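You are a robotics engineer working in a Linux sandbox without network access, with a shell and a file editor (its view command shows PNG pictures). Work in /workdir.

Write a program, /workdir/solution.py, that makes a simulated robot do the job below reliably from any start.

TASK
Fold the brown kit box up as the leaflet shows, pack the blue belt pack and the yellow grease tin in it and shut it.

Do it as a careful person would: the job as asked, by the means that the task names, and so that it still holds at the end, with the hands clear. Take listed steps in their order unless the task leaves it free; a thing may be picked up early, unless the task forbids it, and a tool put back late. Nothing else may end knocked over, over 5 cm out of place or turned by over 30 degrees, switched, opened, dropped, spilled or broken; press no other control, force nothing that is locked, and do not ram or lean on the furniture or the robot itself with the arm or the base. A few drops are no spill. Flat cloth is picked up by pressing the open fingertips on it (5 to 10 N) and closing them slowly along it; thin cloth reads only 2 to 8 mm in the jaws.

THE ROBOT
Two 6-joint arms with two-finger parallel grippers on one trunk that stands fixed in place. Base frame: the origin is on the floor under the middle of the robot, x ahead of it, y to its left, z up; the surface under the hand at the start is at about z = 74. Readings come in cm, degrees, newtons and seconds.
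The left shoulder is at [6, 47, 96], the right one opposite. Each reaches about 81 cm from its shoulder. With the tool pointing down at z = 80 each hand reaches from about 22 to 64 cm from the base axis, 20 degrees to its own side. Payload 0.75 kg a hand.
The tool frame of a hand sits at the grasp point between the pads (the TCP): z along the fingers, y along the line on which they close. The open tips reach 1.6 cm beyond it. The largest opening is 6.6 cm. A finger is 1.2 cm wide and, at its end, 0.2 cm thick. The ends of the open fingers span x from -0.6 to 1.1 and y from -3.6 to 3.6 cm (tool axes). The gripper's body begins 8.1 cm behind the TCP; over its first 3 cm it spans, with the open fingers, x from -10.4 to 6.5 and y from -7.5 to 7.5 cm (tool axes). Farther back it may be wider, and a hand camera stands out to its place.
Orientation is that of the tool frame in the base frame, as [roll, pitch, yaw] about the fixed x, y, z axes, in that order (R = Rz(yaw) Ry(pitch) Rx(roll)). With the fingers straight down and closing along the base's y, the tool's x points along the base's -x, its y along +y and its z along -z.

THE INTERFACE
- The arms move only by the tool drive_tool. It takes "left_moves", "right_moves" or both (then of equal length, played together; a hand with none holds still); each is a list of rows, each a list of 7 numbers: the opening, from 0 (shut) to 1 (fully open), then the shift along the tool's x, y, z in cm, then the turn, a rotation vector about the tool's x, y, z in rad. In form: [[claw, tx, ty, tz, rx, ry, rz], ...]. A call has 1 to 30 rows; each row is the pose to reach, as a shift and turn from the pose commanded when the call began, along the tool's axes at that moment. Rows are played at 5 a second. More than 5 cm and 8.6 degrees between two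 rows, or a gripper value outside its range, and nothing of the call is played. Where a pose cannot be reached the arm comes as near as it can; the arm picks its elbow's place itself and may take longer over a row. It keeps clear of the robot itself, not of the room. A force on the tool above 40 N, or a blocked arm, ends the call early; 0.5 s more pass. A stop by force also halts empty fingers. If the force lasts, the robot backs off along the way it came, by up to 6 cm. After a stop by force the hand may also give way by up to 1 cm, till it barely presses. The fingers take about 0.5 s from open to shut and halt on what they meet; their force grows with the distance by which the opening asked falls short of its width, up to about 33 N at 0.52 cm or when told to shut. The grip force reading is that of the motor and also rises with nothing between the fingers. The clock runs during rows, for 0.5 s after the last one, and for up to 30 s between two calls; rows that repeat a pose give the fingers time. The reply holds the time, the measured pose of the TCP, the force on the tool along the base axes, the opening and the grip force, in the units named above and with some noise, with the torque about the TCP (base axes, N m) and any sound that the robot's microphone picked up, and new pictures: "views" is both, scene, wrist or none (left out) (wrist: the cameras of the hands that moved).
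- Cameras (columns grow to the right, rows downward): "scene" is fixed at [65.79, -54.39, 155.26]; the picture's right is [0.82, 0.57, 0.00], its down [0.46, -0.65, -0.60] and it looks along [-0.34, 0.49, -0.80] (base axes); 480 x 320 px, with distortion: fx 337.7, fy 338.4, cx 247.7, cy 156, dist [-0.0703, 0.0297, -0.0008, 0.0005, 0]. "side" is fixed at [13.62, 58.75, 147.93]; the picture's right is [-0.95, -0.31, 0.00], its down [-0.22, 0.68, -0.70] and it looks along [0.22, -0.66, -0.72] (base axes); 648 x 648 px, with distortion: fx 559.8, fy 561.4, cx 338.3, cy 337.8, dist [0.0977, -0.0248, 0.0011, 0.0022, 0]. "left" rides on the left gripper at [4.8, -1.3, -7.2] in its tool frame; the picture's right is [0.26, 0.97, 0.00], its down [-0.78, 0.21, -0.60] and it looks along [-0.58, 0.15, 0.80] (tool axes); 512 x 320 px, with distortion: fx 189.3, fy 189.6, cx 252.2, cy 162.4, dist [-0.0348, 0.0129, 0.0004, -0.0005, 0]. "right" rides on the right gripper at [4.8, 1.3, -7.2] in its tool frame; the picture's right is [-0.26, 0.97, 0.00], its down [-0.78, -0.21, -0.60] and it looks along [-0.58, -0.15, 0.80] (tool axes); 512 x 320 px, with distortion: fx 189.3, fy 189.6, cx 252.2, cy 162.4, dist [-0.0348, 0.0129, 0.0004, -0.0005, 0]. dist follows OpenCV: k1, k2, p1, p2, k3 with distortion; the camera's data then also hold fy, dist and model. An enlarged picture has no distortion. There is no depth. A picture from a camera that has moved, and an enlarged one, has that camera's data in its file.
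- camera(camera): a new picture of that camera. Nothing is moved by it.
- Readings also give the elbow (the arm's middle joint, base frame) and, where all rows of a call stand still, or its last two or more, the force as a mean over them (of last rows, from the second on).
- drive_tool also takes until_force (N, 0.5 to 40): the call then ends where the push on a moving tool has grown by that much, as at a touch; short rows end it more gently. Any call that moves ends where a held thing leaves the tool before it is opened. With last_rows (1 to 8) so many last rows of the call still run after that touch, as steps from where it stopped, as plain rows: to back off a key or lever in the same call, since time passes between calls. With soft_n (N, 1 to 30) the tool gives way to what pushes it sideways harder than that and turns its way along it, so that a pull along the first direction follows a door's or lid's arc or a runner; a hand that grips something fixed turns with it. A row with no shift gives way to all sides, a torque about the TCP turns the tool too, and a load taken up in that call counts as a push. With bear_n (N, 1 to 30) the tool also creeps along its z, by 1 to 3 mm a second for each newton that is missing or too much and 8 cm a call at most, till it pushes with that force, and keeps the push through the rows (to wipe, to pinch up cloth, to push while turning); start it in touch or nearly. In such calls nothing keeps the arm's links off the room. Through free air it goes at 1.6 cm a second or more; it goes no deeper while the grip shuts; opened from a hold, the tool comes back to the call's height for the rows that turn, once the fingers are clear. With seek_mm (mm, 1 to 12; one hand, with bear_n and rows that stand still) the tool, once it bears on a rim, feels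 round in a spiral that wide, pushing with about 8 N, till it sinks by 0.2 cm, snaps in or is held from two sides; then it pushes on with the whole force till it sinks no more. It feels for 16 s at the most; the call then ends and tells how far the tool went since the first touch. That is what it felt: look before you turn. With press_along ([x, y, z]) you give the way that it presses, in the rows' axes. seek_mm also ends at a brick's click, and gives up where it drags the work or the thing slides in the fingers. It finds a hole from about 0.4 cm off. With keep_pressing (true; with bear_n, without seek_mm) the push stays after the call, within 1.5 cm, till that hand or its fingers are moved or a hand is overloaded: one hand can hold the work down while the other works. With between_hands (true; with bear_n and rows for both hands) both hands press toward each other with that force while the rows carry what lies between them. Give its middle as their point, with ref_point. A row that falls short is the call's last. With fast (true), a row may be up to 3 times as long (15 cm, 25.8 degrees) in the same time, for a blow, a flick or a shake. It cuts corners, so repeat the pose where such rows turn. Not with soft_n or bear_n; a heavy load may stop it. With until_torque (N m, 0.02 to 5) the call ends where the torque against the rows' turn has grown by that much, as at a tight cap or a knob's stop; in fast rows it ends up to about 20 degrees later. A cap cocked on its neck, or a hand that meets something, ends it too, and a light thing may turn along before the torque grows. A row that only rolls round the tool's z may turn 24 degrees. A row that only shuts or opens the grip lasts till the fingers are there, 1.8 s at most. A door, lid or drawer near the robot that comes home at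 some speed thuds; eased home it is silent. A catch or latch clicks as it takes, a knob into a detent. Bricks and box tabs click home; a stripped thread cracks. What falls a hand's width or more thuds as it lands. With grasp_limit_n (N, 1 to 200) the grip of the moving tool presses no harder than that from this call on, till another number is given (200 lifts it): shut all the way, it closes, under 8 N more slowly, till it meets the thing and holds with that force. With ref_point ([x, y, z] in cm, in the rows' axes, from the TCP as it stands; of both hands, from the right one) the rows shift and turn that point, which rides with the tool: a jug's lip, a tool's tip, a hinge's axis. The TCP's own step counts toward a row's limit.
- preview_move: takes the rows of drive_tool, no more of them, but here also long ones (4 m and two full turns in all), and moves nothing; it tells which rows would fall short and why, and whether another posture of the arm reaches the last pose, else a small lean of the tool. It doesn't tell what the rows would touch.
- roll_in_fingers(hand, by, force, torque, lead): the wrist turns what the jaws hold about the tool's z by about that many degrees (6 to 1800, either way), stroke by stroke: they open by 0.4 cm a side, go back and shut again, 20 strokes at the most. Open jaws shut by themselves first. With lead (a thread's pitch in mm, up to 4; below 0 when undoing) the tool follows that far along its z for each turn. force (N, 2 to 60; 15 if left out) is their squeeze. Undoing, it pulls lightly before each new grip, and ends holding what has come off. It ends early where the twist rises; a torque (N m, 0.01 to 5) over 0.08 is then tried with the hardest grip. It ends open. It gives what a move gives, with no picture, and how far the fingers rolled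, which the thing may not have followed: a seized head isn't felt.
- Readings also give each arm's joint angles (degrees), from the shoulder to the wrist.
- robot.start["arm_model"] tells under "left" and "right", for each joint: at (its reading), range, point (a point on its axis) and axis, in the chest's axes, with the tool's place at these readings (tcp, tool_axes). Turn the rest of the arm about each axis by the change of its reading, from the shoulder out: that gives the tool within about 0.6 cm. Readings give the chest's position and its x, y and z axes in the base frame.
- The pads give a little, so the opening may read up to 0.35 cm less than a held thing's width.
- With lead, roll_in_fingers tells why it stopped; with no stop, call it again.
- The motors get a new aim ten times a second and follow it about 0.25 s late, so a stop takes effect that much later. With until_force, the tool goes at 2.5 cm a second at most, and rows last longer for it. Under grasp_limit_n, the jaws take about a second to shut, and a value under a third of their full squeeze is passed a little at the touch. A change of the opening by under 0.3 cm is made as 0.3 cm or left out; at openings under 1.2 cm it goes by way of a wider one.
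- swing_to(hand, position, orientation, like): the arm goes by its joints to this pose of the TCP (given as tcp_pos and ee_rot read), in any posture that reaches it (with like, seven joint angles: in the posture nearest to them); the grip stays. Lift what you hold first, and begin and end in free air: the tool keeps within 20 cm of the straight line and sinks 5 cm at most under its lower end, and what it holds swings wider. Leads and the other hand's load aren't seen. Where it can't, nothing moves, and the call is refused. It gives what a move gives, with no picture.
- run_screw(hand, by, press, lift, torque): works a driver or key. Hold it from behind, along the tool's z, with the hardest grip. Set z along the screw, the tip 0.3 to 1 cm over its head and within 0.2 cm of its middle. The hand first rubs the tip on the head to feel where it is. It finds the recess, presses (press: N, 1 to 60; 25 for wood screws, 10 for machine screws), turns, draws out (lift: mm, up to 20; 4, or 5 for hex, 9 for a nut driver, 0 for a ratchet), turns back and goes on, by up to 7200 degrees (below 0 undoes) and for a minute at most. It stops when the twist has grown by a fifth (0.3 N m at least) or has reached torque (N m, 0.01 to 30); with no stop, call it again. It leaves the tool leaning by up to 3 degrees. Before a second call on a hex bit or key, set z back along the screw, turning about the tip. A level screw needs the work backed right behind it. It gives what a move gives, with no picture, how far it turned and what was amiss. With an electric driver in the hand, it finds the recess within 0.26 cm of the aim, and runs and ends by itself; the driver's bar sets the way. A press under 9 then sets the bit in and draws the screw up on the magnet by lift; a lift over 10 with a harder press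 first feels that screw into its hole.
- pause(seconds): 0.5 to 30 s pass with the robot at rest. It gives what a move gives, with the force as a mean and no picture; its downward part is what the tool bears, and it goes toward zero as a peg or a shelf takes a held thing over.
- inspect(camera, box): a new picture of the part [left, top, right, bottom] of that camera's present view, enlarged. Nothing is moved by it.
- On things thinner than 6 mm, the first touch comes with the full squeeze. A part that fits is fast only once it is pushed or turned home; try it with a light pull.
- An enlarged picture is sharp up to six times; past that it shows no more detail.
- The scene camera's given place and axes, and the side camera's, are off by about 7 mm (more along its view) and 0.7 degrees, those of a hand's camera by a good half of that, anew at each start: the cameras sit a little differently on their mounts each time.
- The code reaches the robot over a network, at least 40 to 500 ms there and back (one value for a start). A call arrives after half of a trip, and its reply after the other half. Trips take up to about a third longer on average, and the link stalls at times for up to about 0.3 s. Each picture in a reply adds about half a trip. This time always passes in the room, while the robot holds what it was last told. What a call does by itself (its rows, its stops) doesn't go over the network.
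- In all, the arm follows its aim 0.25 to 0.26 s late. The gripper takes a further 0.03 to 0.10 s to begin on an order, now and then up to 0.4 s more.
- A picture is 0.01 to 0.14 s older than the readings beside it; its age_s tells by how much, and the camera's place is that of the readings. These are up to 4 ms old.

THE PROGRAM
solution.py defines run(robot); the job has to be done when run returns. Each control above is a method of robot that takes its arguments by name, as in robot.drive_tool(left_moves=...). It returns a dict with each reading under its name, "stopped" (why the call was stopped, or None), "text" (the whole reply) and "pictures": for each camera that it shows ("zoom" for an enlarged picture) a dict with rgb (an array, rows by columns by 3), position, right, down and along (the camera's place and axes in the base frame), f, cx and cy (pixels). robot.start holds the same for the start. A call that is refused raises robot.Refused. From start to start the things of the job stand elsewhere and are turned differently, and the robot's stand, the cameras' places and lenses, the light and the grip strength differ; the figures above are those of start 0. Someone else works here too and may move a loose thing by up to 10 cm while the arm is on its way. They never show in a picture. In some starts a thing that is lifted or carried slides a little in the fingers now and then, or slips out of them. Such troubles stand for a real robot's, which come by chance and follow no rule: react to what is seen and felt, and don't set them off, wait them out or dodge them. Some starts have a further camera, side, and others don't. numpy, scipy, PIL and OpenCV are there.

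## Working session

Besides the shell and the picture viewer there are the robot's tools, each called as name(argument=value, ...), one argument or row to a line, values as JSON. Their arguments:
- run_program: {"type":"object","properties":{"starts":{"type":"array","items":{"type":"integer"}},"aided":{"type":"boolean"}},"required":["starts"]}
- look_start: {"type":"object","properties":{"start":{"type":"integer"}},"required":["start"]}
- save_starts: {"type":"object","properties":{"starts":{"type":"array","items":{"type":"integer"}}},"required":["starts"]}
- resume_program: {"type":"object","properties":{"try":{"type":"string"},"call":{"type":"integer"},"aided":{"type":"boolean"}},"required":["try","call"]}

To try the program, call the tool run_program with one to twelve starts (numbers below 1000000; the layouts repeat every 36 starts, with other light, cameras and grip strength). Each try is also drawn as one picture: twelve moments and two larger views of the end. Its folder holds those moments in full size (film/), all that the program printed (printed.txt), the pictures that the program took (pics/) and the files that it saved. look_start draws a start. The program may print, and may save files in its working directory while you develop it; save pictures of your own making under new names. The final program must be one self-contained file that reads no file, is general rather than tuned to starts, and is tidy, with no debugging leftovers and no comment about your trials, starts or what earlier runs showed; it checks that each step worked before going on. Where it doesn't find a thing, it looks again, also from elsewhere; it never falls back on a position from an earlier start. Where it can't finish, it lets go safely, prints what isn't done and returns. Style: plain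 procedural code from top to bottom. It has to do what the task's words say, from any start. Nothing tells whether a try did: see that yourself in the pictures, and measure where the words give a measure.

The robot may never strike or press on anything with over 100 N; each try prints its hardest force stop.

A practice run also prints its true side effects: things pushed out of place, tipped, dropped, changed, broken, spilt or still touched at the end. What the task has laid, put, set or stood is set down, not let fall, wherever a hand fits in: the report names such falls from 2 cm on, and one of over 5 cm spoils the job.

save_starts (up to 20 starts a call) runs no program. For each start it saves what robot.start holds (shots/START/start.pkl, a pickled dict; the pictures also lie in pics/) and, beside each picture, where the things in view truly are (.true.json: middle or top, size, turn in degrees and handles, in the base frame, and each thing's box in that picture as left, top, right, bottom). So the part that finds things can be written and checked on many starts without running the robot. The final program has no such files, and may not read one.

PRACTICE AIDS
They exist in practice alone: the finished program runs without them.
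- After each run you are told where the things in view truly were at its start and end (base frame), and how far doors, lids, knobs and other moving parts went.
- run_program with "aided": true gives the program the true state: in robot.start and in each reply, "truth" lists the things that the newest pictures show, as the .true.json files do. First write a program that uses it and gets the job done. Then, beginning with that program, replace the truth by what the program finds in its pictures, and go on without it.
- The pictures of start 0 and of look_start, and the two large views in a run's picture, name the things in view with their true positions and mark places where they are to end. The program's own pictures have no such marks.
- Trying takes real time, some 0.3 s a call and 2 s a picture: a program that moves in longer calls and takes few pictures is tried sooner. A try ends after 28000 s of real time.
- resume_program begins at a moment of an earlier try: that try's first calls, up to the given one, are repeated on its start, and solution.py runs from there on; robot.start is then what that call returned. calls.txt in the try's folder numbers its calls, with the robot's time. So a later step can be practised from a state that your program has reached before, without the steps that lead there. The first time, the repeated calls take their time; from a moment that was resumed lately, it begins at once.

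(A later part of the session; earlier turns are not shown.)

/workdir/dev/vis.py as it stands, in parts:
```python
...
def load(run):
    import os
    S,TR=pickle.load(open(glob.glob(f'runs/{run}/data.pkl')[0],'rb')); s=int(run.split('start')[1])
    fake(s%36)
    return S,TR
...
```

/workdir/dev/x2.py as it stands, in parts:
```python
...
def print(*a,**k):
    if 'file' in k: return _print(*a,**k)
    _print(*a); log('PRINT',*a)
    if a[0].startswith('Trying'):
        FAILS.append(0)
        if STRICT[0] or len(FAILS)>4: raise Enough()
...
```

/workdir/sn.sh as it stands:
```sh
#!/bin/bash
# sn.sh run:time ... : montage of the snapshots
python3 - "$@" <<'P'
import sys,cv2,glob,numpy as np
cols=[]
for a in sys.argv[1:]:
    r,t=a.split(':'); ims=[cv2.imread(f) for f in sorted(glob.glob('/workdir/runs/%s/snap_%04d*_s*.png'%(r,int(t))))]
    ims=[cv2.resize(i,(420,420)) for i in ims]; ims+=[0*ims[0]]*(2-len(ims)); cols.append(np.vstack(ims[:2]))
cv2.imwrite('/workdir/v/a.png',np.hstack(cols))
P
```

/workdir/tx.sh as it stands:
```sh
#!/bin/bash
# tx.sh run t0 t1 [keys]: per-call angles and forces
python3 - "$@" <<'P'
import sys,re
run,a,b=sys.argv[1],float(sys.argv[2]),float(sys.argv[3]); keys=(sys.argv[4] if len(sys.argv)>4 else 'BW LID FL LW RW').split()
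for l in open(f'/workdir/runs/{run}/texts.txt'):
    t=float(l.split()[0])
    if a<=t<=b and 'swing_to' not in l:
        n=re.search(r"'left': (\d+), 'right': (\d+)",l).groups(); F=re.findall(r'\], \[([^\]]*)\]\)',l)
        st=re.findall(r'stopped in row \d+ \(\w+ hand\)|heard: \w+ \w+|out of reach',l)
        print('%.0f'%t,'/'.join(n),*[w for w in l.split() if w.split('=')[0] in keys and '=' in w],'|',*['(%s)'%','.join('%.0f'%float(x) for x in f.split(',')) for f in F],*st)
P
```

```bash
cd /workdir; cat src/d_room.py src/f_look.py
```

```text
# ---------------------------------------------------------------- keeping clear of things

# An arm is a row of balls: three for each finger, the camera, the gripper's body, and the forearm.
FINGER_BALLS = [(0.25, 0.3, 0.4, 0.75), (0.2, 0.7, -1.8, 1.4), (0.2, 1.2, -5, 2.2)]
HAND_BALLS = np.array([(x, s * y, z, r) for s in (1, -1) for x, y, z, r in FINGER_BALLS]
                      + [(4.8, 0, -8.2, 1.8)] + [(0, y, -9.6, 2.2) for y in (-5.5, -2.7, 0, 2.7, 5.5)]
                      + [(-8.6, 0, -11.5, 3), (-4.5, 0, -12.5, 2.5), (0, 0, -13, 3.6), (0, 0, -17, 3.2)])
RADII = np.r_[HAND_BALLS[:, 3], np.full(7, 3.3)]
PLATE = vec(17, 83.5)  # the front and the top of the plate that the arms stand on; they keep 1 cm off it


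def hand_balls(hand, p, R, grip):
    local = HAND_BALLS[:, :3] + np.zeros(np.shape(grip) + (1, 1))
    local[..., :6, 1] += np.multiply.outer(grip, vec(1, 1, 1, -1, -1, -1) * OPENING / 2)
    local[..., 6, 1] = 1.3 * SIGN[hand]
    return p[..., None, :] + local @ np.swapaxes(R, -1, -2)


def balls(hand, q, grip):
    p, R, points, _ = links(hand, q)
    forearm = np.linspace(points[..., 3, :], points[..., 2, :], 7, axis=-2)
    return np.concatenate([hand_balls(hand, p, R, grip), forearm], -2)


def arm_gap(ones, others):
    """How far each of some postures of one arm stays from all of some postures of the other."""
    gaps = cdist(ones.reshape(-1, 3), others.reshape(-1, 3)) - np.resize(RADII, others.size // 3)
    return (gaps.min(1).reshape(ones.shape[:-1]) - RADII).min(-1)


def leaflet_gap(points):
    """How far points are from the leaflet and the stand behind it."""
    if now.leaflet is None:
        return np.full(points.shape[:-1], np.inf)
    local = (points - now.leaflet.foot) @ now.leaflet.axes
    local[..., 0] = np.abs(local[..., 0])
    return length(np.maximum(local - (21.3, 29.8, 0), 0)) - now.leaflet.doubt


def thing_gap(thing, points):
    local = np.abs((points - vec(*thing.pose[:2], TABLE)) @ rot_z(thing.pose[2]))
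    return length(np.maximum(local - thing.size * (0.5, 0.5, 1), 0))


def plate_gap(points):
    return length(np.maximum(points[..., ::2] - PLATE, 0)) - 1


def room_gap(centres, things=None):
    """How far an arm's balls stay from the table, the robot's plate, the leaflet and the loose things."""
    gaps = [np.where(np.arange(len(RADII)) < 6, np.inf, centres[..., 2] - TABLE), leaflet_gap(centres), plate_gap(centres)]
    gaps += [thing_gap(thing, centres) + 0.3 for thing in (now.things if things is None else things)]
    return (np.min(gaps, 0) - RADII).min(-1)


def make_patches():
    """Points spread over each panel."""
    patches = {}
    for name, panel in PANELS.items():
        low, high = panel.outline.min(0), panel.outline.max(0)
        spots = grid(*(np.linspace(a + 0.01, b - 0.01, int((b - a) / 0.8) + 2) for a, b in zip(low, high)))
        patches[name] = np.array([(u, v, CARD / 2) for u, v in spots
                                  if cv2.pointPolygonTest(panel.outline.astype(np.float32), (u, v), True) > -0.3])
    return patches


PATCHES = make_patches()


def card_points(bends=None, skip=()):
    """Points all over the card, in the box frame, with some creases changed and what hangs on others left out."""
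    return np.vstack([PATCHES[name] @ A.T + b for name, (A, b) in placements({**now.angles, **(bends or {})}).items()
                      if not set(chain(name)) & set(skip)])


def raised(points):
    return cKDTree(np.vstack([points[points[:, 2] > 0.7], (0, 0, -99)]))


def card_gap(centres, card, touchable=None):
    """How far balls in the box frame stay from the raised card; the fingers may have less of it to avoid."""
    def gap(tree, part):
        return (tree.query(centres[..., part, :], distance_upper_bound=9)[0] - RADII[part]).min(-1)

    return np.minimum(gap(touchable or card, slice(6)) + 0.6, gap(card, slice(6, centres.shape[-2])))


def joint_cost(q):
    """How awkward postures are (near a limit, or with a straight elbow or wrist): 0 when easy."""
    margin = np.degrees(np.minimum(q - Q_LOW - np.radians([0, 0, 21, 0, 116, 0]), Q_HIGH - q).min(-1)) - 7
    cost = np.maximum(0, 1 - margin / 18) + 0.1 * np.maximum(0, np.abs(q[..., 3]) - 1) + 0.05 * np.abs(q[..., 5])
    return np.where(margin >= 0, cost, np.inf)


def tightness(gap, enough):
    return np.where(gap < 0, np.inf, 2 * np.maximum(0, 1 - gap / enough) ** 2)


def free_gap(hand, q, grip, card):
    """How close postures come to anything at all, the other arm included."""
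    other = now.arm[OTHER[hand]]
    centres = balls(hand, q, grip)
    return np.min([arm_gap(centres, balls(OTHER[hand], other.q, other.grip)) - 1, room_gap(centres),
                   card_gap(in_box(centres), card), centres[..., :6, 2].min(-1) - TABLE - 1], 0)


def rest_joints(hand, x=30, y=36, z=100):
    return inverse(hand, vec(x, -y * SIGN[hand], z), DOWN)


def ways_out(hand, q, grip):
    """Short paths from a posture up into free air."""
    p, R = forward(hand, q)
    start = step(q, grip)
    yield [start]
    for height, direction in product((4, 8, 12, 17), (UP, -R[:, 2])):
        try:
            path = [start] + line(hand, [(p + direction * height, R, grip)], 2.0, start)
        except Trouble:
            continue
        qs = np.array([row.q for row in path])
        if np.minimum(qs - Q_LOW, Q_HIGH - qs).min() > 0.02 and np.abs(np.diff(qs, axis=0)).max() < 0.5:
            yield path


def route(hand, q, grip):
    """A path to a posture that keeps clear of everything, as far as its two ends allow."""
    def gap(path):
        return free_gap(hand, np.array([row.q for row in path]), np.array([row.grip for row in path]), card).min()

    arm, card = now.arm[hand], raised(card_points())
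    ends = []
    for end in ((arm.q, arm.grip), (q, grip)):
        paths = list(ways_out(hand, *end))
        allowed = min(1.0, gap(paths[0])) - 0.15
        ends.append([(path, len(path) + 40 * max(0, allowed - gap(path))) for path in paths])
    vias = [[]] + [[rest_joints(hand, *place)] for place in ((34, 22, 98), (30, 36, 100), (30, 40, 108))]
    options = [(a + b + 12 * i, up, via, down[::-1]) for (up, a), (down, b) in product(*ends)
               for i, via in enumerate(vias)]
    best = np.inf, None
    for cost, up, via, down in sorted(options, key=lambda option: option[0]):
        if cost >= best[0]:
            break
        qs = [up[-1].q, *via, down[0].q]
        across = [row for a, b in zip(qs, qs[1:]) for row in glide(hand, a, b, grip)]
        cost += 40 * max(0, 2 - gap(up[-1:] + across))
        if cost < best[0]:
            best = cost, up[1:] + across + down[1:]
    return best[1]


def travel(hand, q, grip, rest=0):
    """Move through free air to a posture and check that the arm got there."""
    play({hand: route(hand, q, grip)}, rest)
    if length(forward(hand, true_joints(hand))[0] - forward(hand, q)[0]) > 2:
        take_over(hand)
        raise Trouble("the %s arm was held up on its way" % hand)


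def let_go(hand):
    """Ease off, and lift the fingers from what they pressed on."""
    arm = now.arm[hand]
    if arm.hold:
        p, R = forward(hand, true_joints(hand))
        arm.hold = None
        play({hand: line(hand, [(p + UP * 0.1, R, arm.grip), (p + UP * 1.6, R, arm.grip)])}, rest=0)


def retire(hand):
    let_go(hand)
    if np.abs(now.arm[hand].q - rest_joints(hand)).max() > 0.1:
        travel(hand, rest_joints(hand), 1)



# ---------------------------------------------------------------- choosing where to look from

def attitudes(tilts, spins):
    """The tool's axes for fingers that lean from straight down by some angles, every way round."""
    return np.array([turn(np.radians(tilt) * rot_z(heading)[0]) @ DOWN @ rot_z(spin) for tilt in tilts
                     for heading in np.linspace(0, 2 * np.pi, 1 + tilt // 3, endpoint=False)
                     for spin in np.linspace(0, 2 * np.pi, spins, endpoint=False)])


VIEWING = attitudes((0, 14, 28), 10)


def vantages(hand, eyes):
    """For each of some places, the postures in free air that put a hand's camera there."""
    card = raised(card_points())
    for eye in eyes:
        q = inverse(hand, eye - VIEWING @ now.arm[hand].camera.at, VIEWING)
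        q = q[np.isfinite(joint_cost(q))]
        q = q[free_gap(hand, q, 1, card) > 3] if len(q) else q
        if len(q):
            yield eye, q


def shown(hand, eye, q, points):
    """Which points a hand's camera would show from each of some postures."""
    other = now.arm[OTHER[hand]]
    pixels = project(now.arm[hand].camera.cam, (points - eye) @ camera_pose(hand, q)[1])
    clear = cv2.erode(past_fingers(hand, OPENING), np.ones((15, 15)))
    return sample(clear, pixels, 0) * in_sight(eye, points, balls(OTHER[hand], other.q, other.grip))


def telling_spots(eye, name, angle):
    """The spots on the table that would look different from an eye if a crease had another angle."""
    differing = silhouette(eye, now.angles, 0.7) != silhouette(eye, {**now.angles, name: angle}, 0.7)
    return np.argwhere(differing.T[..., None]) * 0.7 - (REACH, REACH, 0)


def box_views(hand, name=None):
    """Postures for a look at the box, and how well each would tell its pose and the angle of one crease."""
    R, t = box_axes()
    qs, merits = [np.zeros((0, 6))], [np.zeros(0)]
    for eye, q in vantages(hand, grid(range(-12, 13, 6), range(-14, 29, 7), (25, 33)) @ R.T + t):
        _, _, points, out = outline(in_box(eye), now.angles)
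        seen = shown(hand, eye, q, points @ R.T + t)
        pulls = np.c_[out, (points[:, 0] * out[:, 1] - points[:, 1] * out[:, 0]) / 12]
        pulls *= (np.where(points[:, 2] < 1, 25, 12) / length(points - in_box(eye)))[:, None]
        merit = np.log(np.linalg.eigvalsh(np.einsum("vp,pi,pj->vij", seen, pulls, pulls))[:, 0] + 0.1)
        if name:
            angle = now.angles[name]
            areas = [shown(hand, eye, q, telling_spots(in_box(eye), name, other) @ R.T + t).sum(1) / 2
                     for other in ((angle - 15, 0) if angle > 15 else (angle + 20, angle + 60))]
            merit += 1.5 * np.log(0.5 + np.min(areas, 0).clip(0, 15))
        qs.append(q)
        merits.append(merit - 0.5 * joint_cost(q))
    return np.vstack(qs), np.concatenate(merits)


def thing_views(hand, thing):
    """Postures for a look at a loose thing, the better the more nearly from above."""
    centre = vec(*thing.pose[:2], TABLE + 1)
    ring = centre + grid((-1, 0, 1), (-1, 0, 1), (0,)) * (thing.size / 2 + 1) @ rot_z(thing.pose[2]).T
    qs, merits = [np.zeros((0, 6))], [np.zeros(0)]
    for eye, q in vantages(hand, centre + grid(range(-18, 13, 6), range(-18, 19, 6), (21, 28))):
        qs.append(q)
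        merits.append(shown(hand, eye, q, ring).sum(1) - length(eye - centre) / 5 - 0.5 * joint_cost(q))
    return np.vstack(qs), np.concatenate(merits)


def pictures_from(views, count):
    """Take pictures from the best of some postures of either hand, each time from somewhere else."""
    views = {hand: (q, merits - 0.25 * length(q - now.arm[hand].q)) for hand, (q, merits) in views.items() if len(q)}
    for _ in range(count if views else 0):
        hand = max(views, key=lambda h: views[h][1].max())
        q, merits = views[hand]
        card = raised(card_points())
        best = np.argsort(-merits)[:60]
        best = best[free_gap(hand, q[best], 1, card) > 2]
        if len(best):
            travel(hand, q[best[0]], 1, rest=3)
            yield shoot(hand)
        merits -= 3 * np.exp(-length(q - now.arm[hand].q) / 0.5) + (len(best) == 0)


# ---------------------------------------------------------------- keeping track of the work

def free_hands():
    return [hand for hand in HANDS if not now.arm[hand].hold]


def read_box(shot, name, margin):
    """Update the box's pose and creases from a picture, if it bears them out. A named crease may be far
    from what is expected, and has to be told by some margin."""
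    before, better_by = (now.box, now.angles), margin
    for far in (3, 12):
        now.box = search(shot, before[0], far)
        for _ in range(2 if name else 1):
            if name:
                shape, better_by = guess_shape(shot, name, before[1])
                now.angles = {**now.angles, **shape}
            loose = [crease for crease, angle in now.angles.items() if angle != 0 and crease not in now.locked]
            fit = fit_outline(shot, now.box, (1, 1, 0.15, 0.25, 0.25, 3), loose)
            now.box = pose_of(fit)
        if fit.share > 0.7 and fit.count > 35 and better_by >= margin:
            now.angles = fit.angles
            for thing in now.things:
                seen = spot_thing(shot, thing.name)
                if seen and length(seen.pose[:2] - thing.pose[:2]) > 2:
                    thing.pose = seen.pose
            return True
        now.box, now.angles = before
    return False


def look_at_box(name=None):
    """See where the box is and how it is folded, from more places if need be."""
    for count, margin in ((2, 5), (3, 4), (4, -np.inf)):
        views = {hand: box_views(hand, name) for hand in free_hands()}
        if any(read_box(shot, name, margin) for shot in pictures_from(views, count)):
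            return
        for hand in HANDS:
            retire(hand)
    raise Trouble("the box can't be made out")


def look_at_thing(thing):
    """See where a loose thing is: from close by, or else in a new look round."""
    def find(shots):
        for shot in shots:
            seen = spot_thing(shot, thing.name)
            if seen:
                thing.pose = seen.pose
                return True
        return False

    for _ in range(2):
        expected = thing.pose
        views = {hand: thing_views(hand, thing) for hand in free_hands()}
        if not (find(pictures_from(views, 3)) or find(look_round(0)) or find(look_round(1))):
            raise Trouble("the %s can't be found" % thing.name)
        if length(thing.pose[:2] - expected[:2]) < 3:
            return


# ---------------------------------------------------------------- the first look round

def look_round(attempt):
    """Pictures of the whole table from high over it."""
    for hand in HANDS:
        let_go(hand)
        travel(hand, rest_joints(hand, z=107), 1)
    for hand in HANDS[::-1]:
        s, aside = SIGN[hand], (0, 7, -7)[attempt]
        for x, y, tilt, heading, spin in ((26, 28, 0, 0, 0), (35, 27, 18, 0, -25), (30, 14, 32, 0, 0),
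                                          (34, 6, 15, 40, 10), (28, 10, 0, 0, 40)):
            R = turn(np.radians(tilt) * rot_z(np.radians(s * heading - 90))[:, 0]) @ DOWN @ rot_z(np.radians(s * spin))
            travel(hand, inverse(hand, vec(x + abs(aside) / 2, -s * (y + aside), 109), R), 1, rest=3)
            yield shoot(hand)
        travel(hand, rest_joints(hand, z=107), 1)


def fit_blank(shots, pose, far):
    fits = [fit_outline(shot, search(shot, pose, far) if far else pose, (2, 2, 1.5, 3, 3, 3)) for shot in shots]
    return [fit for fit in fits if fit.share > 0.75 and fit.count > 45]


def find_blank(shots):
    """Find the flat blank anywhere in reach, and which of its ends is the lid."""
    middle, turns = vec(38, 5, 0), np.radians(np.arange(0, 360, 5))
    scores = sum(maximum_filter(score, (3, 5, 5), mode=("wrap", "nearest", "nearest")) + 0.2 * score
                 for score in (matches(shot, middle, turns, 26) for shot in shots))
    first = best_match(scores, middle, turns)
    second = best_match(scores * (np.cos(middle[2] + turns - first[2]) < -0.9)[:, None, None], middle, turns)
    now.box, fits = max(((pose, fit_blank(shots, pose, 6)) for pose in (first, second)),
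                        key=lambda found: sum(fit.count for fit in found[1]))
    return fits


def calibrate(fits):
    """Find the joints' offsets, the cameras' true places and the blank's pose that agree with all pictures."""
    seen = []
    for fit in fits:
        eye, axes = viewpoint(fit.shot)
        lever = np.eye(6)
        lever[:3, 3:] = np.radians(np.cross((eye - fit.origin) @ fit.axes, np.eye(3)).T)
        spread = np.linalg.inv(fit.information) + lever @ np.diag(np.repeat((0.05, 0.15), 3) ** 2) @ lever.T
        seen.append((fit.shot, (fit.origin - eye) @ axes, axes.T @ fit.axes, np.linalg.inv(np.linalg.cholesky(spread))))
    doubt = np.tile(np.r_[np.radians(np.full(6, 2)), 0.25, 0.25, 0.7, np.radians(np.full(3, 0.4))], 2)

    def misses(x):
        R, t = box_axes(now.box + x[24:])
        errors = dict(zip(HANDS, (x[:24] * doubt).reshape(2, 12)))
        rows = [x[:24]]
        for shot, origin, blank, weight in seen:
            eye, axes = camera_pose(shot.hand, shot.q + errors[shot.hand][:6], errors[shot.hand][6:])
            rows.append(weight @ np.r_[(eye + axes @ origin - t) @ R, np.degrees(rotvec_of(R.T @ axes @ blank))])
        return np.concatenate(rows)

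    x = least_squares(misses, least_squares(misses, np.zeros(27)).x, loss="soft_l1", f_scale=2).x
    now.box = now.box + x[24:]
    for hand, error in zip(HANDS, (x[:24] * doubt).reshape(2, 12)):
        arm = now.arm[hand]
        arm.q = arm.q + error[:6] - arm.offset
        arm.offset, arm.camera.error = error[:6], error[6:]


def close_pictures(hand, taken):
    """Pictures of the blank from postures that differ as much as can be."""
    q, merits = box_views(hand)
    q = q[merits > merits.max() - 1.3] if len(q) else q
    chosen = [shot.q for shot in taken if shot.hand == hand] + [now.arm[hand].q]
    for _ in range(6 if len(q) else 0):
        chosen.append(q[cdist(q * (2, 2, 2, 1, 1.5, 0.7), np.array(chosen) * (2, 2, 2, 1, 1.5, 0.7)).min(1).argmax()])
    left, shots = chosen[-6:], []
    while left:
        travel(hand, left.pop(np.argmin(length(np.array(left) - now.arm[hand].q))), 1, rest=3)
        shots.append(shoot(hand))
    retire(hand)
    return shots


def survey():
    """Find the blank, the leaflet, the table's edge and the two things, and calibrate the arms on the blank."""
    for attempt in range(3):
        shots = list(look_round(attempt))
        fits = find_blank(shots)
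        if {fit.shot.hand for fit in fits} != set(HANDS):
            continue
        calibrate(fits)
        now.leaflet = find_leaflet(shots, 2.5)
        for hand in HANDS:
            shots += close_pictures(hand, shots)
        calibrate(fit_blank(shots, now.box, 3))
        fits = fit_blank(shots, now.box, 0)
        if len(fits) < 12 or max(length(fit.origin - box_axes()[1]) for fit in fits) > 1.5:
            continue
        calibrate(fits)
        now.leaflet = None
        sightings = [[seen for seen in (spot_thing(shot, name) for shot in shots) if seen] for name in SIZES]
        if all(sightings):
            now.things = [min(seen, key=lambda thing: thing.slant) for seen in sightings]
            now.leaflet = find_leaflet(shots, 0.6)
            now.edge = find_table_edge(shots)
            return
    raise Trouble("the blank and the things to pack can't be made out")
```

```bash
cd /workdir; grep -n "SIZES\b" -A3 src/e_see.py | head -20; for s in 3 9 25 32; do echo == $s; grep -n "seen\|CARRY\|PLAN lid\|lift " runs/068_start$s/log.txt | cut -c1-260; done; sed -n '/^def spot_thing/,/^def /p' src/e_see.py
```

```text
260:SIZES = {"belt pack": vec(10, 4.8, 2), "grease tin": vec(4.7, 4.7, 2)}
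261-
262-
263-def find_leaflet(shots, doubt):
--
294:    (eye, axes), cam, size = viewpoint(shot), shot.cam, SIZES[name]
295-    lens = vec(cam["f"], 0, cam["cx"], 0, cam["fy"], cam["cy"], 0, 0, 1).reshape(3, 3)
296-    fingers = 1 - past_fingers(shot.hand, OPENING)
297-    for contour in sorted(cv2.findContours(mask, cv2.RETR_EXTERNAL, cv2.CHAIN_APPROX_NONE)[0], key=len)[:-6:-1]:
== 3
48: 1089   seen belt pack [ 39.95 -27.95 117.94] [ -6.96 -31.24 115.56]
49: 1119 CARRY belt pack True [42.    3.8  92.38] [([41.6, 4.1, 78.5], 87.0, 43), ([59.2, -22.9, 75.0], 170.0, 0)]
50: 1166   seen belt pack [43.17  3.99 93.63] [-2.42  0.54 91.25]
51: 1171   seen grease tin [ 59.18 -22.68   2.38] [ 12.47 -26.77  -0.  ]
52: 1199 CARRY grease tin True [49.19  4.1  92.38] [([41.7, 3.7, 78.3], 83.0, 40), ([49.3, 4.7, 75.3], 159.0, 0)]
53: 1202   seen grease tin [49.28  5.21 70.73] [ 3.74  1.5  68.35]
54: 1202 PLAN lid l 1.1 (0,29.2) (-0,-0.3) 1 hold (0,-7.4) (0,0.6)
56: 1212 PLAN lid l 1.7 (0,29.2) (-0,-0.3) 1 hold (0,-7.4) (0,0.6)
57: 1261   lift LS=91 RS=91 LF=90 RF=90 LB=92 RB=90 FW=90 WT=94 IW=85 LW=97 RW=89 FL=69 | LS=90 RS=90 LF=90 RF=90 LB=100 RB=94 FW=90 WT=90 IW=90 LW=96 RW=89 FL=70
59: 1261 PLAN lid l 2.0 (0,29.2) (0.2,-0.3) 1 hold (0,-7.4) (0,0.6)
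60: 1310   lift LS=91 RS=91 LF=90 RF=90 LB=92 RB=90 FW=90 WT=94 IW=86 LW=96 RW=89 FL=69 | LS=90 RS=90 LF=90 RF=90 LB=100 RB=96 FW=90 WT=90 IW=90 LW=96 RW=89 FL=69
62: 1310 PLAN lid l 2.5 (0,29.2) (-0,-0.3) 1 hold (0,-7.4) (0,0.6)
63: 1360   lift LS=91 RS=91 LF=90 RF=90 LB=92 RB=90 FW=90 WT=94 IW=86 LW=96 RW=89 FL=69 | LS=90 RS=90 LF=90 RF=90 LB=100 RB=96 FW=90 WT=90 IW=90 LW=97 RW=89 FL=69
66: 1366 PLAN lid l 2.7 (0,29.2) (-0.2,-0.3) 1 hold (0,-7.4) (0,0.6)
67: 1411   lift LS=91 RS=91 LF=90 RF=90 LB=92 RB=90 FW=90 WT=94 IW=86 BW=20 LW=96 RW=89 FL=69 | LS=90 RS=90 LF=90 RF=90 LB=100 RB=95 FW=90 WT=90 IW=90 BW=17 LW=96 RW=88 FL=70
== 9
50: 1150   seen belt pack [ 51.53 -17.7   49.09] [ 16.19 -12.44  53.01]
51: 1176 CARRY belt pack True [32.67 -3.53 86.07] [([32.7, -3.6, 75.3], 85.0, 0), ([59.2, -9.0, 75.0], 153.0, 0)]
52: 1179   seen belt pack [32.09 -3.06 85.85] [-4.21  0.83 89.78]
53: 1184   seen grease tin [ 58.74  -8.54 125.04] [ 22.76  -2.81 128.97]
54: 1208 CARRY grease tin True [39.85 -4.02 86.07] [([32.7, -3.6, 75.3], 85.0, 0), ([40.0, -4.2, 75.3], 110.0, 0)]
55: 1212   seen grease tin [ 39.42  -4.17 170.33] [  3.18   0.22 174.26]
56: 1212 PLAN lid l 1.9 (0,29.2) (-0.2,-0.3) 1 hold (0,-7.4) (-0.2,0.5)
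57: 1254   lift LS=89 RS=90 LF=90 RF=90 LB=91 RB=91 FW=90 WT=90 IW=89 BW=13 LW=78 RW=94 FL=66 | LS=90 RS=90 LF=90 RF=90 LB=91 RB=89 FW=90 WT=90 IW=90 BW=19 LW=99 RW=95 FL=64
== 25
63: 1321   seen belt pack [ 40.84 -22.81 167.61] [ -6.29 -26.05 164.4 ]
64: 1347 CARRY belt pack True [42.04  3.75 93.21] [([41.7, 3.4, 75.3], -87.0, 0), ([42.7, -32.7, 75.0], 32.0, 0)]
65: 1349   seen belt pack [42.11  4.04 93.18] [-3.51  0.69 89.97]
66: 1353   seen grease tin [ 43.56 -32.2    3.28] [ -4.09 -35.58   0.07]
67: 1377 CARRY grease tin True [49.23  4.15 93.21] [([41.7, 3.4, 75.3], -87.0, 0), ([48.6, 3.9, 75.3], 2.0, 0)]
68: 1380   seen grease tin [49.24  4.94 21.33] [ 3.65  1.18 18.12]
69: 1380 PLAN lid l 1.1 (0,29.2) (-0,-0.3) 1 hold (0,-7.4) (0,0.6)
70: 1418   lift LS=91 RS=91 LF=90 RF=90 LB=89 RB=89 FW=90 WT=83 IW=96 BW=20 LW=93 RW=88 FL=68 | LS=90 RS=90 LF=90 RF=90 LB=90 RB=93 FW=90 WT=90 IW=90 BW=20 LW=90 RW=87 FL=68
72: 1463 PLAN lid l 1.6 (0,29.2) (-0,-0.3) 1 hold (0,-7.4) (0,0.6)
74: 1492 PLAN lid l 2.1 (0,29.2) (-0.2,-0.3) 1 hold (0,-7.4) (0.2,0.5)
76: 1506 PLAN lid l 2.5 (0,29.2) (-0,-0.3) 1 hold (0,-7.4) (0,0.6)
== 32
43:  909   seen belt pack [ 35.06 -37.   111.31] [ 13.36 -29.61 132.77]
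44:  935 CARRY belt pack True [30.25 -2.86 68.54] [([30.1, -2.7, 75.3], -109.0, 0), ([40.2, -22.2, 75.0], 121.0, 0)]
45:  937   seen belt pack [30.27 -2.33 69.35] [-3.78  0.9  90.81]
46:  940   seen grease tin [ 40.12 -22.59 149.57] [ 12.8  -14.35 171.02]
47:  959 CARRY grease tin True [36.95 -5.5  68.54] [([30.1, -2.7, 75.3], -109.0, 0), ([36.6, -5.2, 75.3], 94.0, 0)]
48:  962   seen grease tin [ 36.65  -5.42 162.  ] [  3.29   0.37 183.46]
49:  962 PLAN lid l 1.5 (0,29.2) (-0,-0.3) 1 hold (0,-7.4) (-0.4,0.5)
50: 1003   lift LS=90 RS=91 LF=91 RF=90 LB=90 RB=90 FW=90 WT=94 IW=86 BW=21 LW=94 RW=100 FL=72 | LS=90 RS=90 LF=90 RF=90 LB=91 RB=91 FW=90 WT=90 IW=90 BW=18 LID=2 LW=93 RW=98 FL=72
52: 1025 PLAN lid l 1.8 (0,29.2) (-0,-0.3) 1 hold (0,-7.4) (-0.2,0.5)
54: 1039 PLAN lid l 2.4 (0,29.2) (-0,-0.3) 1 hold (0,-7.4) (-0.2,0.5)
59: 1084 PLAN lid l 3.0 (0,29.2) (-0.2,-0.3) 1 hold (0,-7.4) (-0.2,0.5)
def spot_thing(shot, name):
    """The pose of the belt pack or the grease tin where a picture shows all of it, else None."""
    red, green, blue = np.moveaxis(shot.rgb, -1, 0)
    tinted = (blue > 1.45 * red) & (blue > 1.2 * green) if name == "belt pack" else (green > 2.2 * blue) & (red > green)
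    mask = cv2.morphologyEx((tinted * shot.clear).astype(np.uint8), cv2.MORPH_CLOSE, np.ones((3, 3)))
    (eye, axes), cam, size = viewpoint(shot), shot.cam, SIZES[name]
    lens = vec(cam["f"], 0, cam["cx"], 0, cam["fy"], cam["cy"], 0, 0, 1).reshape(3, 3)
    fingers = 1 - past_fingers(shot.hand, OPENING)
    for contour in sorted(cv2.findContours(mask, cv2.RETR_EXTERNAL, cv2.CHAIN_APPROX_NONE)[0], key=len)[:-6:-1]:
        hull = cv2.convexHull(contour)[:, 0]
        rays = np.c_[cv2.undistortPoints(hull[:, None].astype(float), lens, vec(*cam["dist"]))[:, 0], np.ones(len(hull))]
        rays = rays @ axes.T
        if len(contour) < 30 or rays[:, 2].max() > -0.3 or sample(cv2.dilate(fingers, np.ones((5, 5))), hull, 0).any():
            continue
        points = eye + rays * (TABLE + size[2] / 2 - eye[2]) / rays[:, 2:]
        centre, sides, angle = cv2.minAreaRect(points[:, :2].astype(np.float32))
        excess = np.sort(sides)[::-1] - size[:2]
        if excess.min() > -0.9 and excess.max() < 2.2 and in_sight(eye, points, shot.beside).all():
            return SimpleNamespace(name=name, size=size, pose=vec(*centre, np.radians(angle + 90 * (sides[0] < sides[1]))),
                                   slant=length(eye[:2] - centre) / (eye[2] - TABLE))
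    return None


def find_table_edge(shots):
```

```bash
cd /workdir; ls runs/068_start3/ | grep -v ck_ | tr '\n' ' '; ls runs/068_start3/pics | tail -60 | tr '\n' ' '; ./tx.sh 068_start3 1085 1125 "LB"; ./sn.sh 068_start3:1261 068_start3:1310
```

```text
calls.txt data.pkl film film.png log.txt pics printed.txt snap_0585_scene.png snap_0585_side.png snap_1261_scene.png snap_1261_side.png snap_1310_scene.png snap_1310_side.png snap_1360_scene.png snap_1360_side.png snap_1455_scene.png snap_1455_side.png solution.py texts.txt 471_right.json 471_right.png 475_right.json 475_right.png 477_right.json 477_right.png 479_right.json 479_right.png 481_right.json 481_right.png 484_right.json 484_right.png 487_left.json 487_left.png 489_left.json 489_left.png 491_left.json 491_left.png 493_left.json 493_left.png 495_right.json 495_right.png 506_right.json 506_right.png 511_left.json 511_left.png 519_left.json 519_left.png 531_left.json 531_left.png 532_zoom.json 532_zoom.png 533_zoom.json 533_zoom.png 540_left.json 540_left.png 553_left.json 553_left.png 554_zoom.json 554_zoom.png 555_zoom.json 555_zoom.png 562_left.json 562_left.png 575_left.json 575_left.png 576_zoom.json 576_zoom.png 577_zoom.json 577_zoom.png 584_left.json 584_left.png 596_left.json 596_left.png 613_left.json 613_left.png 614_zoom.json 614_zoom.png 615_zoom.json 615_zoom.png 1089 0/11 LB=92 | (2,-1,-2) (-1,-0,2)
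1092 10/0 LB=92 | (4,-1,-0) (-1,-1,1)
1095 0/8 LB=92 | (4,-1,1) (4,4,-3)
1098 0/14 LB=92 | (4,-1,0) (-3,-3,2)
1101 0/8 LB=92 | (2,-1,0) (-3,-4,2)
1104 0/8 LB=92 | (3,-1,0) (0,-0,-4)
1110 0/30 LB=92 | (2,-1,0) (-7,-8,2)
1112 0/3 LB=92 | (2,-0,-0) (-7,-8,1)
1115 0/12 LB=92 | (2,0,-0) (-3,0,18)
1117 0/6 LB=92 | (2,0,0) (1,3,14)
1119 0/5 LB=92 | (2,1,-1) (3,4,-4)
1121 0/6 LB=92 | (1,0,0) (2,1,-4)
```

View /workdir/v/a.png

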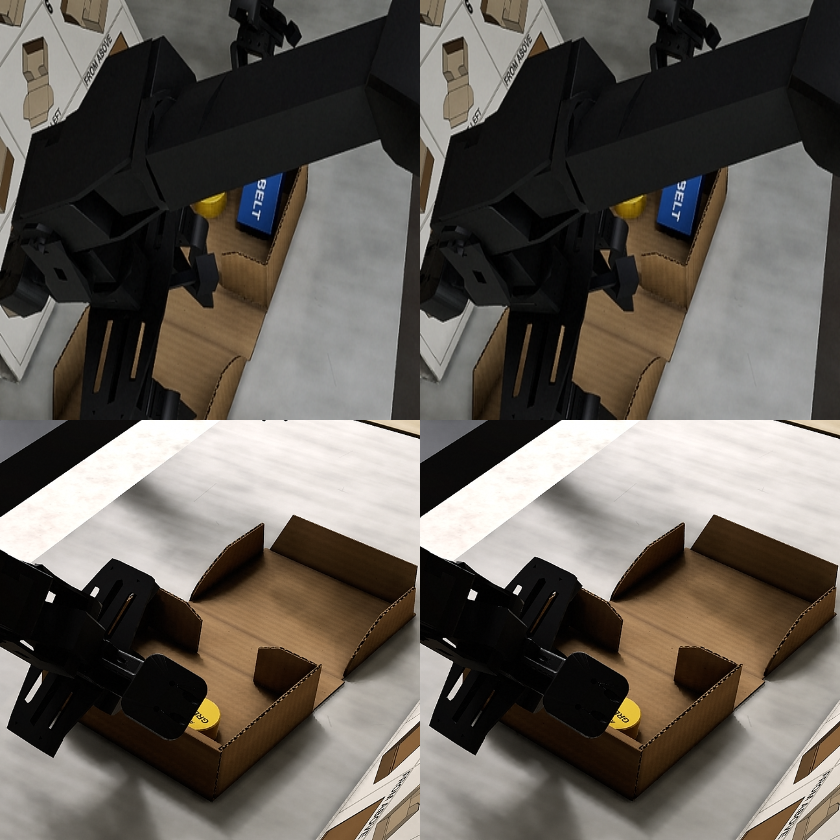

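```bash
cd /workdir; ls runs/068_start3/pics | grep png | tail -42 | head -14 | tr '\n' ' '; grep -n "camera" runs/068_start3/calls.txt | awk '$2>1085 && $2<1170' | cut -c1-80 | head; python3 - <<'P'
import cv2,glob,numpy as np
fs=sorted(glob.glob('runs/068_start3/pics/4[5-9]*_right.png'))
print(fs)
ims=[cv2.imread(f) for f in fs[:4]]
cv2.imwrite('v/a.png',np.vstack([np.hstack(ims[:2]),np.hstack(ims[2:4])]))
P
python3 -c "
import json,glob
f=glob.glob('shots/3/pics/*right.true.json')[0]
for t in json.load(open(f)) if isinstance(json.load(open(f)),list) else json.load(open(f)).get('things',[]):
    if 'belt' in str(t) or 'tin' in str(t): print(t)
"
```

```text
354_right.png 361_left.png 377_left.png 391_left.png 404_right.png 410_right.png 427_right.png 441_right.png 452_right.png 454_right.png 467_right.png 469_right.png 471_right.png 475_right.png 400:400 1085.2 s camera
402:402 1089.2 s camera
414:414 1121.6 s camera
416:416 1126.8 s camera
418:418 1132.9 s camera
422:422 1141.2 s camera
424:424 1144.2 s camera
426:426 1147.1 s camera
428:428 1149.9 s camera
430:430 1152.9 s camera
['runs/068_start3/pics/452_right.png', 'runs/068_start3/pics/454_right.png', 'runs/068_start3/pics/467_right.png', 'runs/068_start3/pics/469_right.png', 'runs/068_start3/pics/471_right.png', 'runs/068_start3/pics/475_right.png', 'runs/068_start3/pics/477_right.png', 'runs/068_start3/pics/479_right.png', 'runs/068_start3/pics/481_right.png', 'runs/068_start3/pics/484_right.png', 'runs/068_start3/pics/495_right.png']
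{'name': 'blue belt pack', 'centre': [39.9, -28.1, 75.0], 'size': [10.0, 4.8, 2.0], 'yaw': -62.0, 'tilt': 0, 'foot_top_z': [74.0, 76.0], 'box': [244, 21, 308, 91]}
{'name': 'yellow grease tin', 'centre': [59.2, -22.9, 75.0], 'size': [4.7, 4.7, 2.0], 'yaw': 170.0, 'tilt': 0, 'foot_top_z': [74.0, 76.0], 'box': [305, 133, 323, 154]}
```

View /workdir/v/a.png

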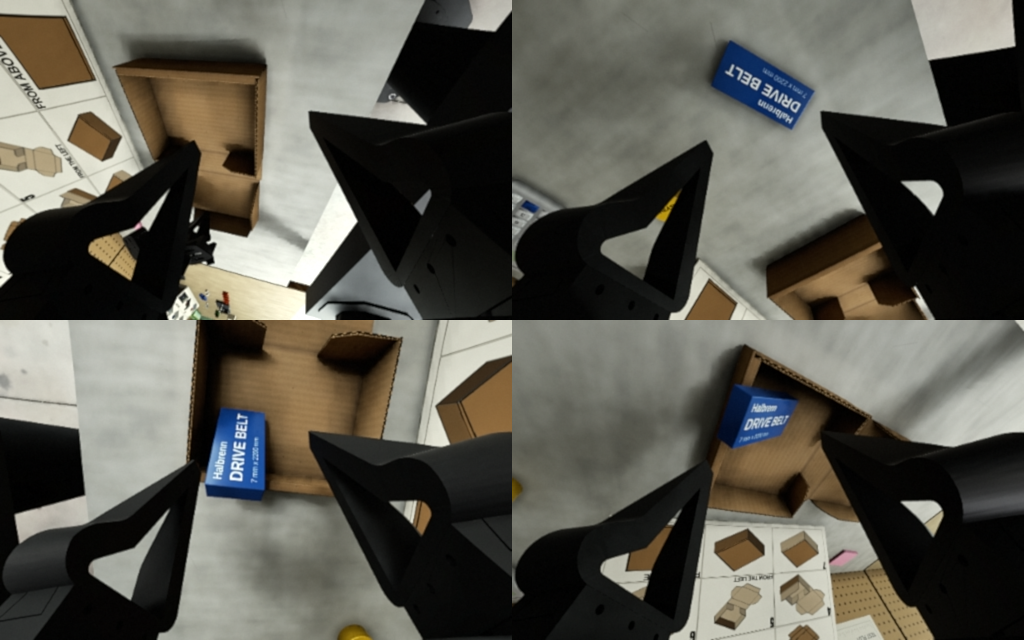

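```bash
cd /workdir; sed -n 40,56p runs/068_start3/log.txt | cut -c1-200; sed -n '/^def tbox/,/^def /p' dev/devlib.py; python3 - <<'P'
import pickle,glob,re,numpy as np,sys
sys.path.insert(0,'.')
fs=sorted(glob.glob('runs/068_start3/ck_*.pkl'),key=lambda f:int(f.split('_')[2]))
for f in fs:
    t=int(re.findall(r'(\d+)\.pkl',f)[0])
    if 1040<t<1270:
        st=pickle.load(open(f,'rb')); print(t,st['box'][:2].round(1),np.degrees(st['box'][2]).round(1))
P
ls runs/068_start3/film; cat src/h_shift.py | sed -n '/^def drag/,$p'
```

```text
  923 SLIDE to (45,-8,36)
  966   drag (45,-8,38) e(-0.2,0.3,-0.0)
  966 PLAN w- r 3.1 (-14.1,21) (0.1,0.7) 1 hold (3,25) (-0.2,-0.1)
 1001   prise 59
 1017 DONE w- LW=97/94 (46,-8,38) e(-0.1,0.3,0.2)
 1017 SLIDE to (45,4,0)
 1056   drag (45,2,10) e(-0.1,0.3,0.1)
 1085   drag (46,4,2) e(-0.2,0.3,0.4)
 1089   seen belt pack [ 39.95 -27.95 117.94] [ -6.96 -31.24 115.56]
 1119 CARRY belt pack True [42.    3.8  92.38] [([41.6, 4.1, 78.5], 87.0, 43), ([59.2, -22.9, 75.0], 170.0, 0)]
 1166   seen belt pack [43.17  3.99 93.63] [-2.42  0.54 91.25]
 1171   seen grease tin [ 59.18 -22.68   2.38] [ 12.47 -26.77  -0.  ]
 1199 CARRY grease tin True [49.19  4.1  92.38] [([41.7, 3.7, 78.3], 83.0, 40), ([49.3, 4.7, 75.3], 159.0, 0)]
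 1202   seen grease tin [49.28  5.21 70.73] [ 3.74  1.5  68.35]
 1202 PLAN lid l 1.1 (0,29.2) (-0,-0.3) 1 hold (0,-7.4) (0,0.6)
 1212 HOLD FAILED
 1212 PLAN lid l 1.7 (0,29.2) (-0,-0.3) 1 hold (0,-7.4) (0,0.6)
def tbox():
    upd(); b=TR.get('brown kit box'); return b and (b['centre'][:2],b['yaw'],b['tilt'])
def hook(name,before=None,after=None):
1056 [45.5  2.1] 10.1
1085 [45.6  3.6] 2.4
1089 [45.6  3.6] 2.4
1166 [45.6  3.6] 2.4
1171 [45.6  3.6] 2.4
1202 [45.6  3.6] 2.4
1212 [46.7  7.2] -6.8
1228 [46.5  7.6] -7.2
1261 [46.7  7.6] -6.9
00_0s.png
01_34s.png
02_89s.png
03_169s.png
04_245s.png
05_349s.png
06_486s.png
07_671s.png
08_884s.png
09_1095s.png
10_1282s.png
11_1457s.png
def drag_holds(goal):
    """Places far apart at which both hands can press on the card all the way to a pose, or None."""
    places = [places for name, places in (("floor", FLOOR_PLACES), ("back", LID_PLACES), ("front", FRONT_PLACES))
              if now.angles[name] < 8 and not (name == "floor" and now.packed)]
    if not places:
        return None
    ways = bundle(holds_on(np.vstack(places), DRAG_FORCE), [(raised(card_points()),)])
    options = []
    for hand in HANDS:
        costs = np.full((3, len(ways.stops)), np.inf)
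        swept = np.zeros((3, len(ways.stops), len(RADII), 3))
        rolls = []
        for k, pose in enumerate(np.linspace(now.box, goal, 3)):
            index, costs_there, swept_there = rate(hand, ways, pose, now.things, 3)
            costs[k, index], swept[k, index] = costs_there, swept_there[:, 0]
            rolls.append(postures(hand, ways, pose)[:, 0, 5])
        costs[:, np.ptp(rolls, axis=0) > 2] = np.inf
        index = np.argsort(costs.max(0))[:400]
        options.append((index, costs.max(0)[index], swept[:, index]))
    (lefts, left_costs, left_swept), (rights, right_costs, right_swept) = options
    best = 8, None
    for k, left in enumerate(lefts):
        total = left_costs[k] + right_costs + 25 / (length(ways.tip[rights, 0] - ways.tip[left, 0]) + 0.1)
        near = np.flatnonzero(total < best[0])
        if len(near):
            gaps = np.min([arm_gap(ones[near], other[k]) for ones, other in zip(right_swept, left_swept)], 0)
            total = total[near] + tightness(gaps - 1.5, 3)
            if total.min() < best[0]:
                best = total.min(), {"left": ways.stops[left][0], "right": ways.stops[rights[near[total.argmin()]]][0]}
    return best[1]


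def drag(holds, goal):
    """Press on the card with both hands and slide it to a pose."""
    for hand in HANDS:
        retire(hand)
    if all(touch_down(hand, s) for hand, s in holds.items()):
        poses = np.linspace(now.box, goal, int(length((goal - now.box) * SPAN) / 0.8) + 2)
        paths = {}
        for hand, s in holds.items():
            places = [in_world(s, pose) for pose in poses]
            ahead = 0.45 * DRAG_FORCE * unit(places[-1][0] - places[0][0] + 1e-6)
            paths[hand] = line(hand, places[:1] + [(p, R, grip, push + ahead) for p, R, grip, push in places])
        play(paths, rest=2)
        now.box = goal
    for hand in HANDS:
        let_go(hand)
    look_at_box()


def slide_box(goal):
    """Slide the box to a pose, in as many legs as it takes."""
    for hand in HANDS:
        let_go(hand)
    far = np.inf
    for _ in range(7):
        before, far = far, length((goal - now.box) * SPAN)
        if not 1.8 < far < before - 1:
            return
        legs = (now.box + (goal - now.box) * share * min(1, 18 / far) for share in (1, 0.5, 0.25))
        holds, leg = next(((holds, leg) for leg in legs for holds in [drag_holds(leg)] if holds), (None, None))
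        if not holds:
            return
        drag(holds, leg)
```

```bash
cd /workdir; python3 - <<'P'
import cv2,numpy as np
a=cv2.imread('runs/068_start3/film/09_1095s.png'); b=cv2.imread('runs/068_start3/film/10_1282s.png'); print(a.shape)
cv2.imwrite('v/a.png',np.hstack([a,b]))
P
./tx.sh 068_start3 1056 1096 "LW RW FL"; cat runs/068_start3/printed.txt | head -20
```

```text
(400, 640, 3)
1060 11/0 LW=97 RW=89 FL=68 | (4,-1,1) (4,6,-1)
1064 0/16 LW=97 RW=89 FL=68 | (4,-2,1) (5,2,2)
1067 9/0 LW=97 RW=89 FL=68 | (-4,3,2) (4,3,0)
1068 4/0 LW=97 RW=89 FL=68 | (-2,2,8) (4,2,0)
1072 0/15 LW=97 RW=89 FL=68 | (-2,0,8) (-6,-7,1)
1074 0/4 LW=97 RW=89 FL=68 | (-1,1,8) (-5,-7,2)
1077 13/13 LW=97 RW=89 FL=68 | (-10,0,14) (-4,-12,11)
1080 6/0 LW=97 RW=89 FL=68 | (4,-1,-3) (-2,-11,11)
1082 0/6 LW=97 RW=89 FL=68 | (3,-2,-3) (1,2,-4)
1085 0/10 LW=97 RW=89 FL=68 | (2,-0,-4) (6,8,-0)
1089 0/11 LW=97 RW=89 FL=68 | (2,-1,-2) (-1,-0,2)
1092 10/0 LW=97 RW=89 FL=68 | (4,-1,-0) (-1,-1,1)
1095 0/8 LW=97 RW=89 FL=68 | (4,-1,1) (4,4,-3)
```

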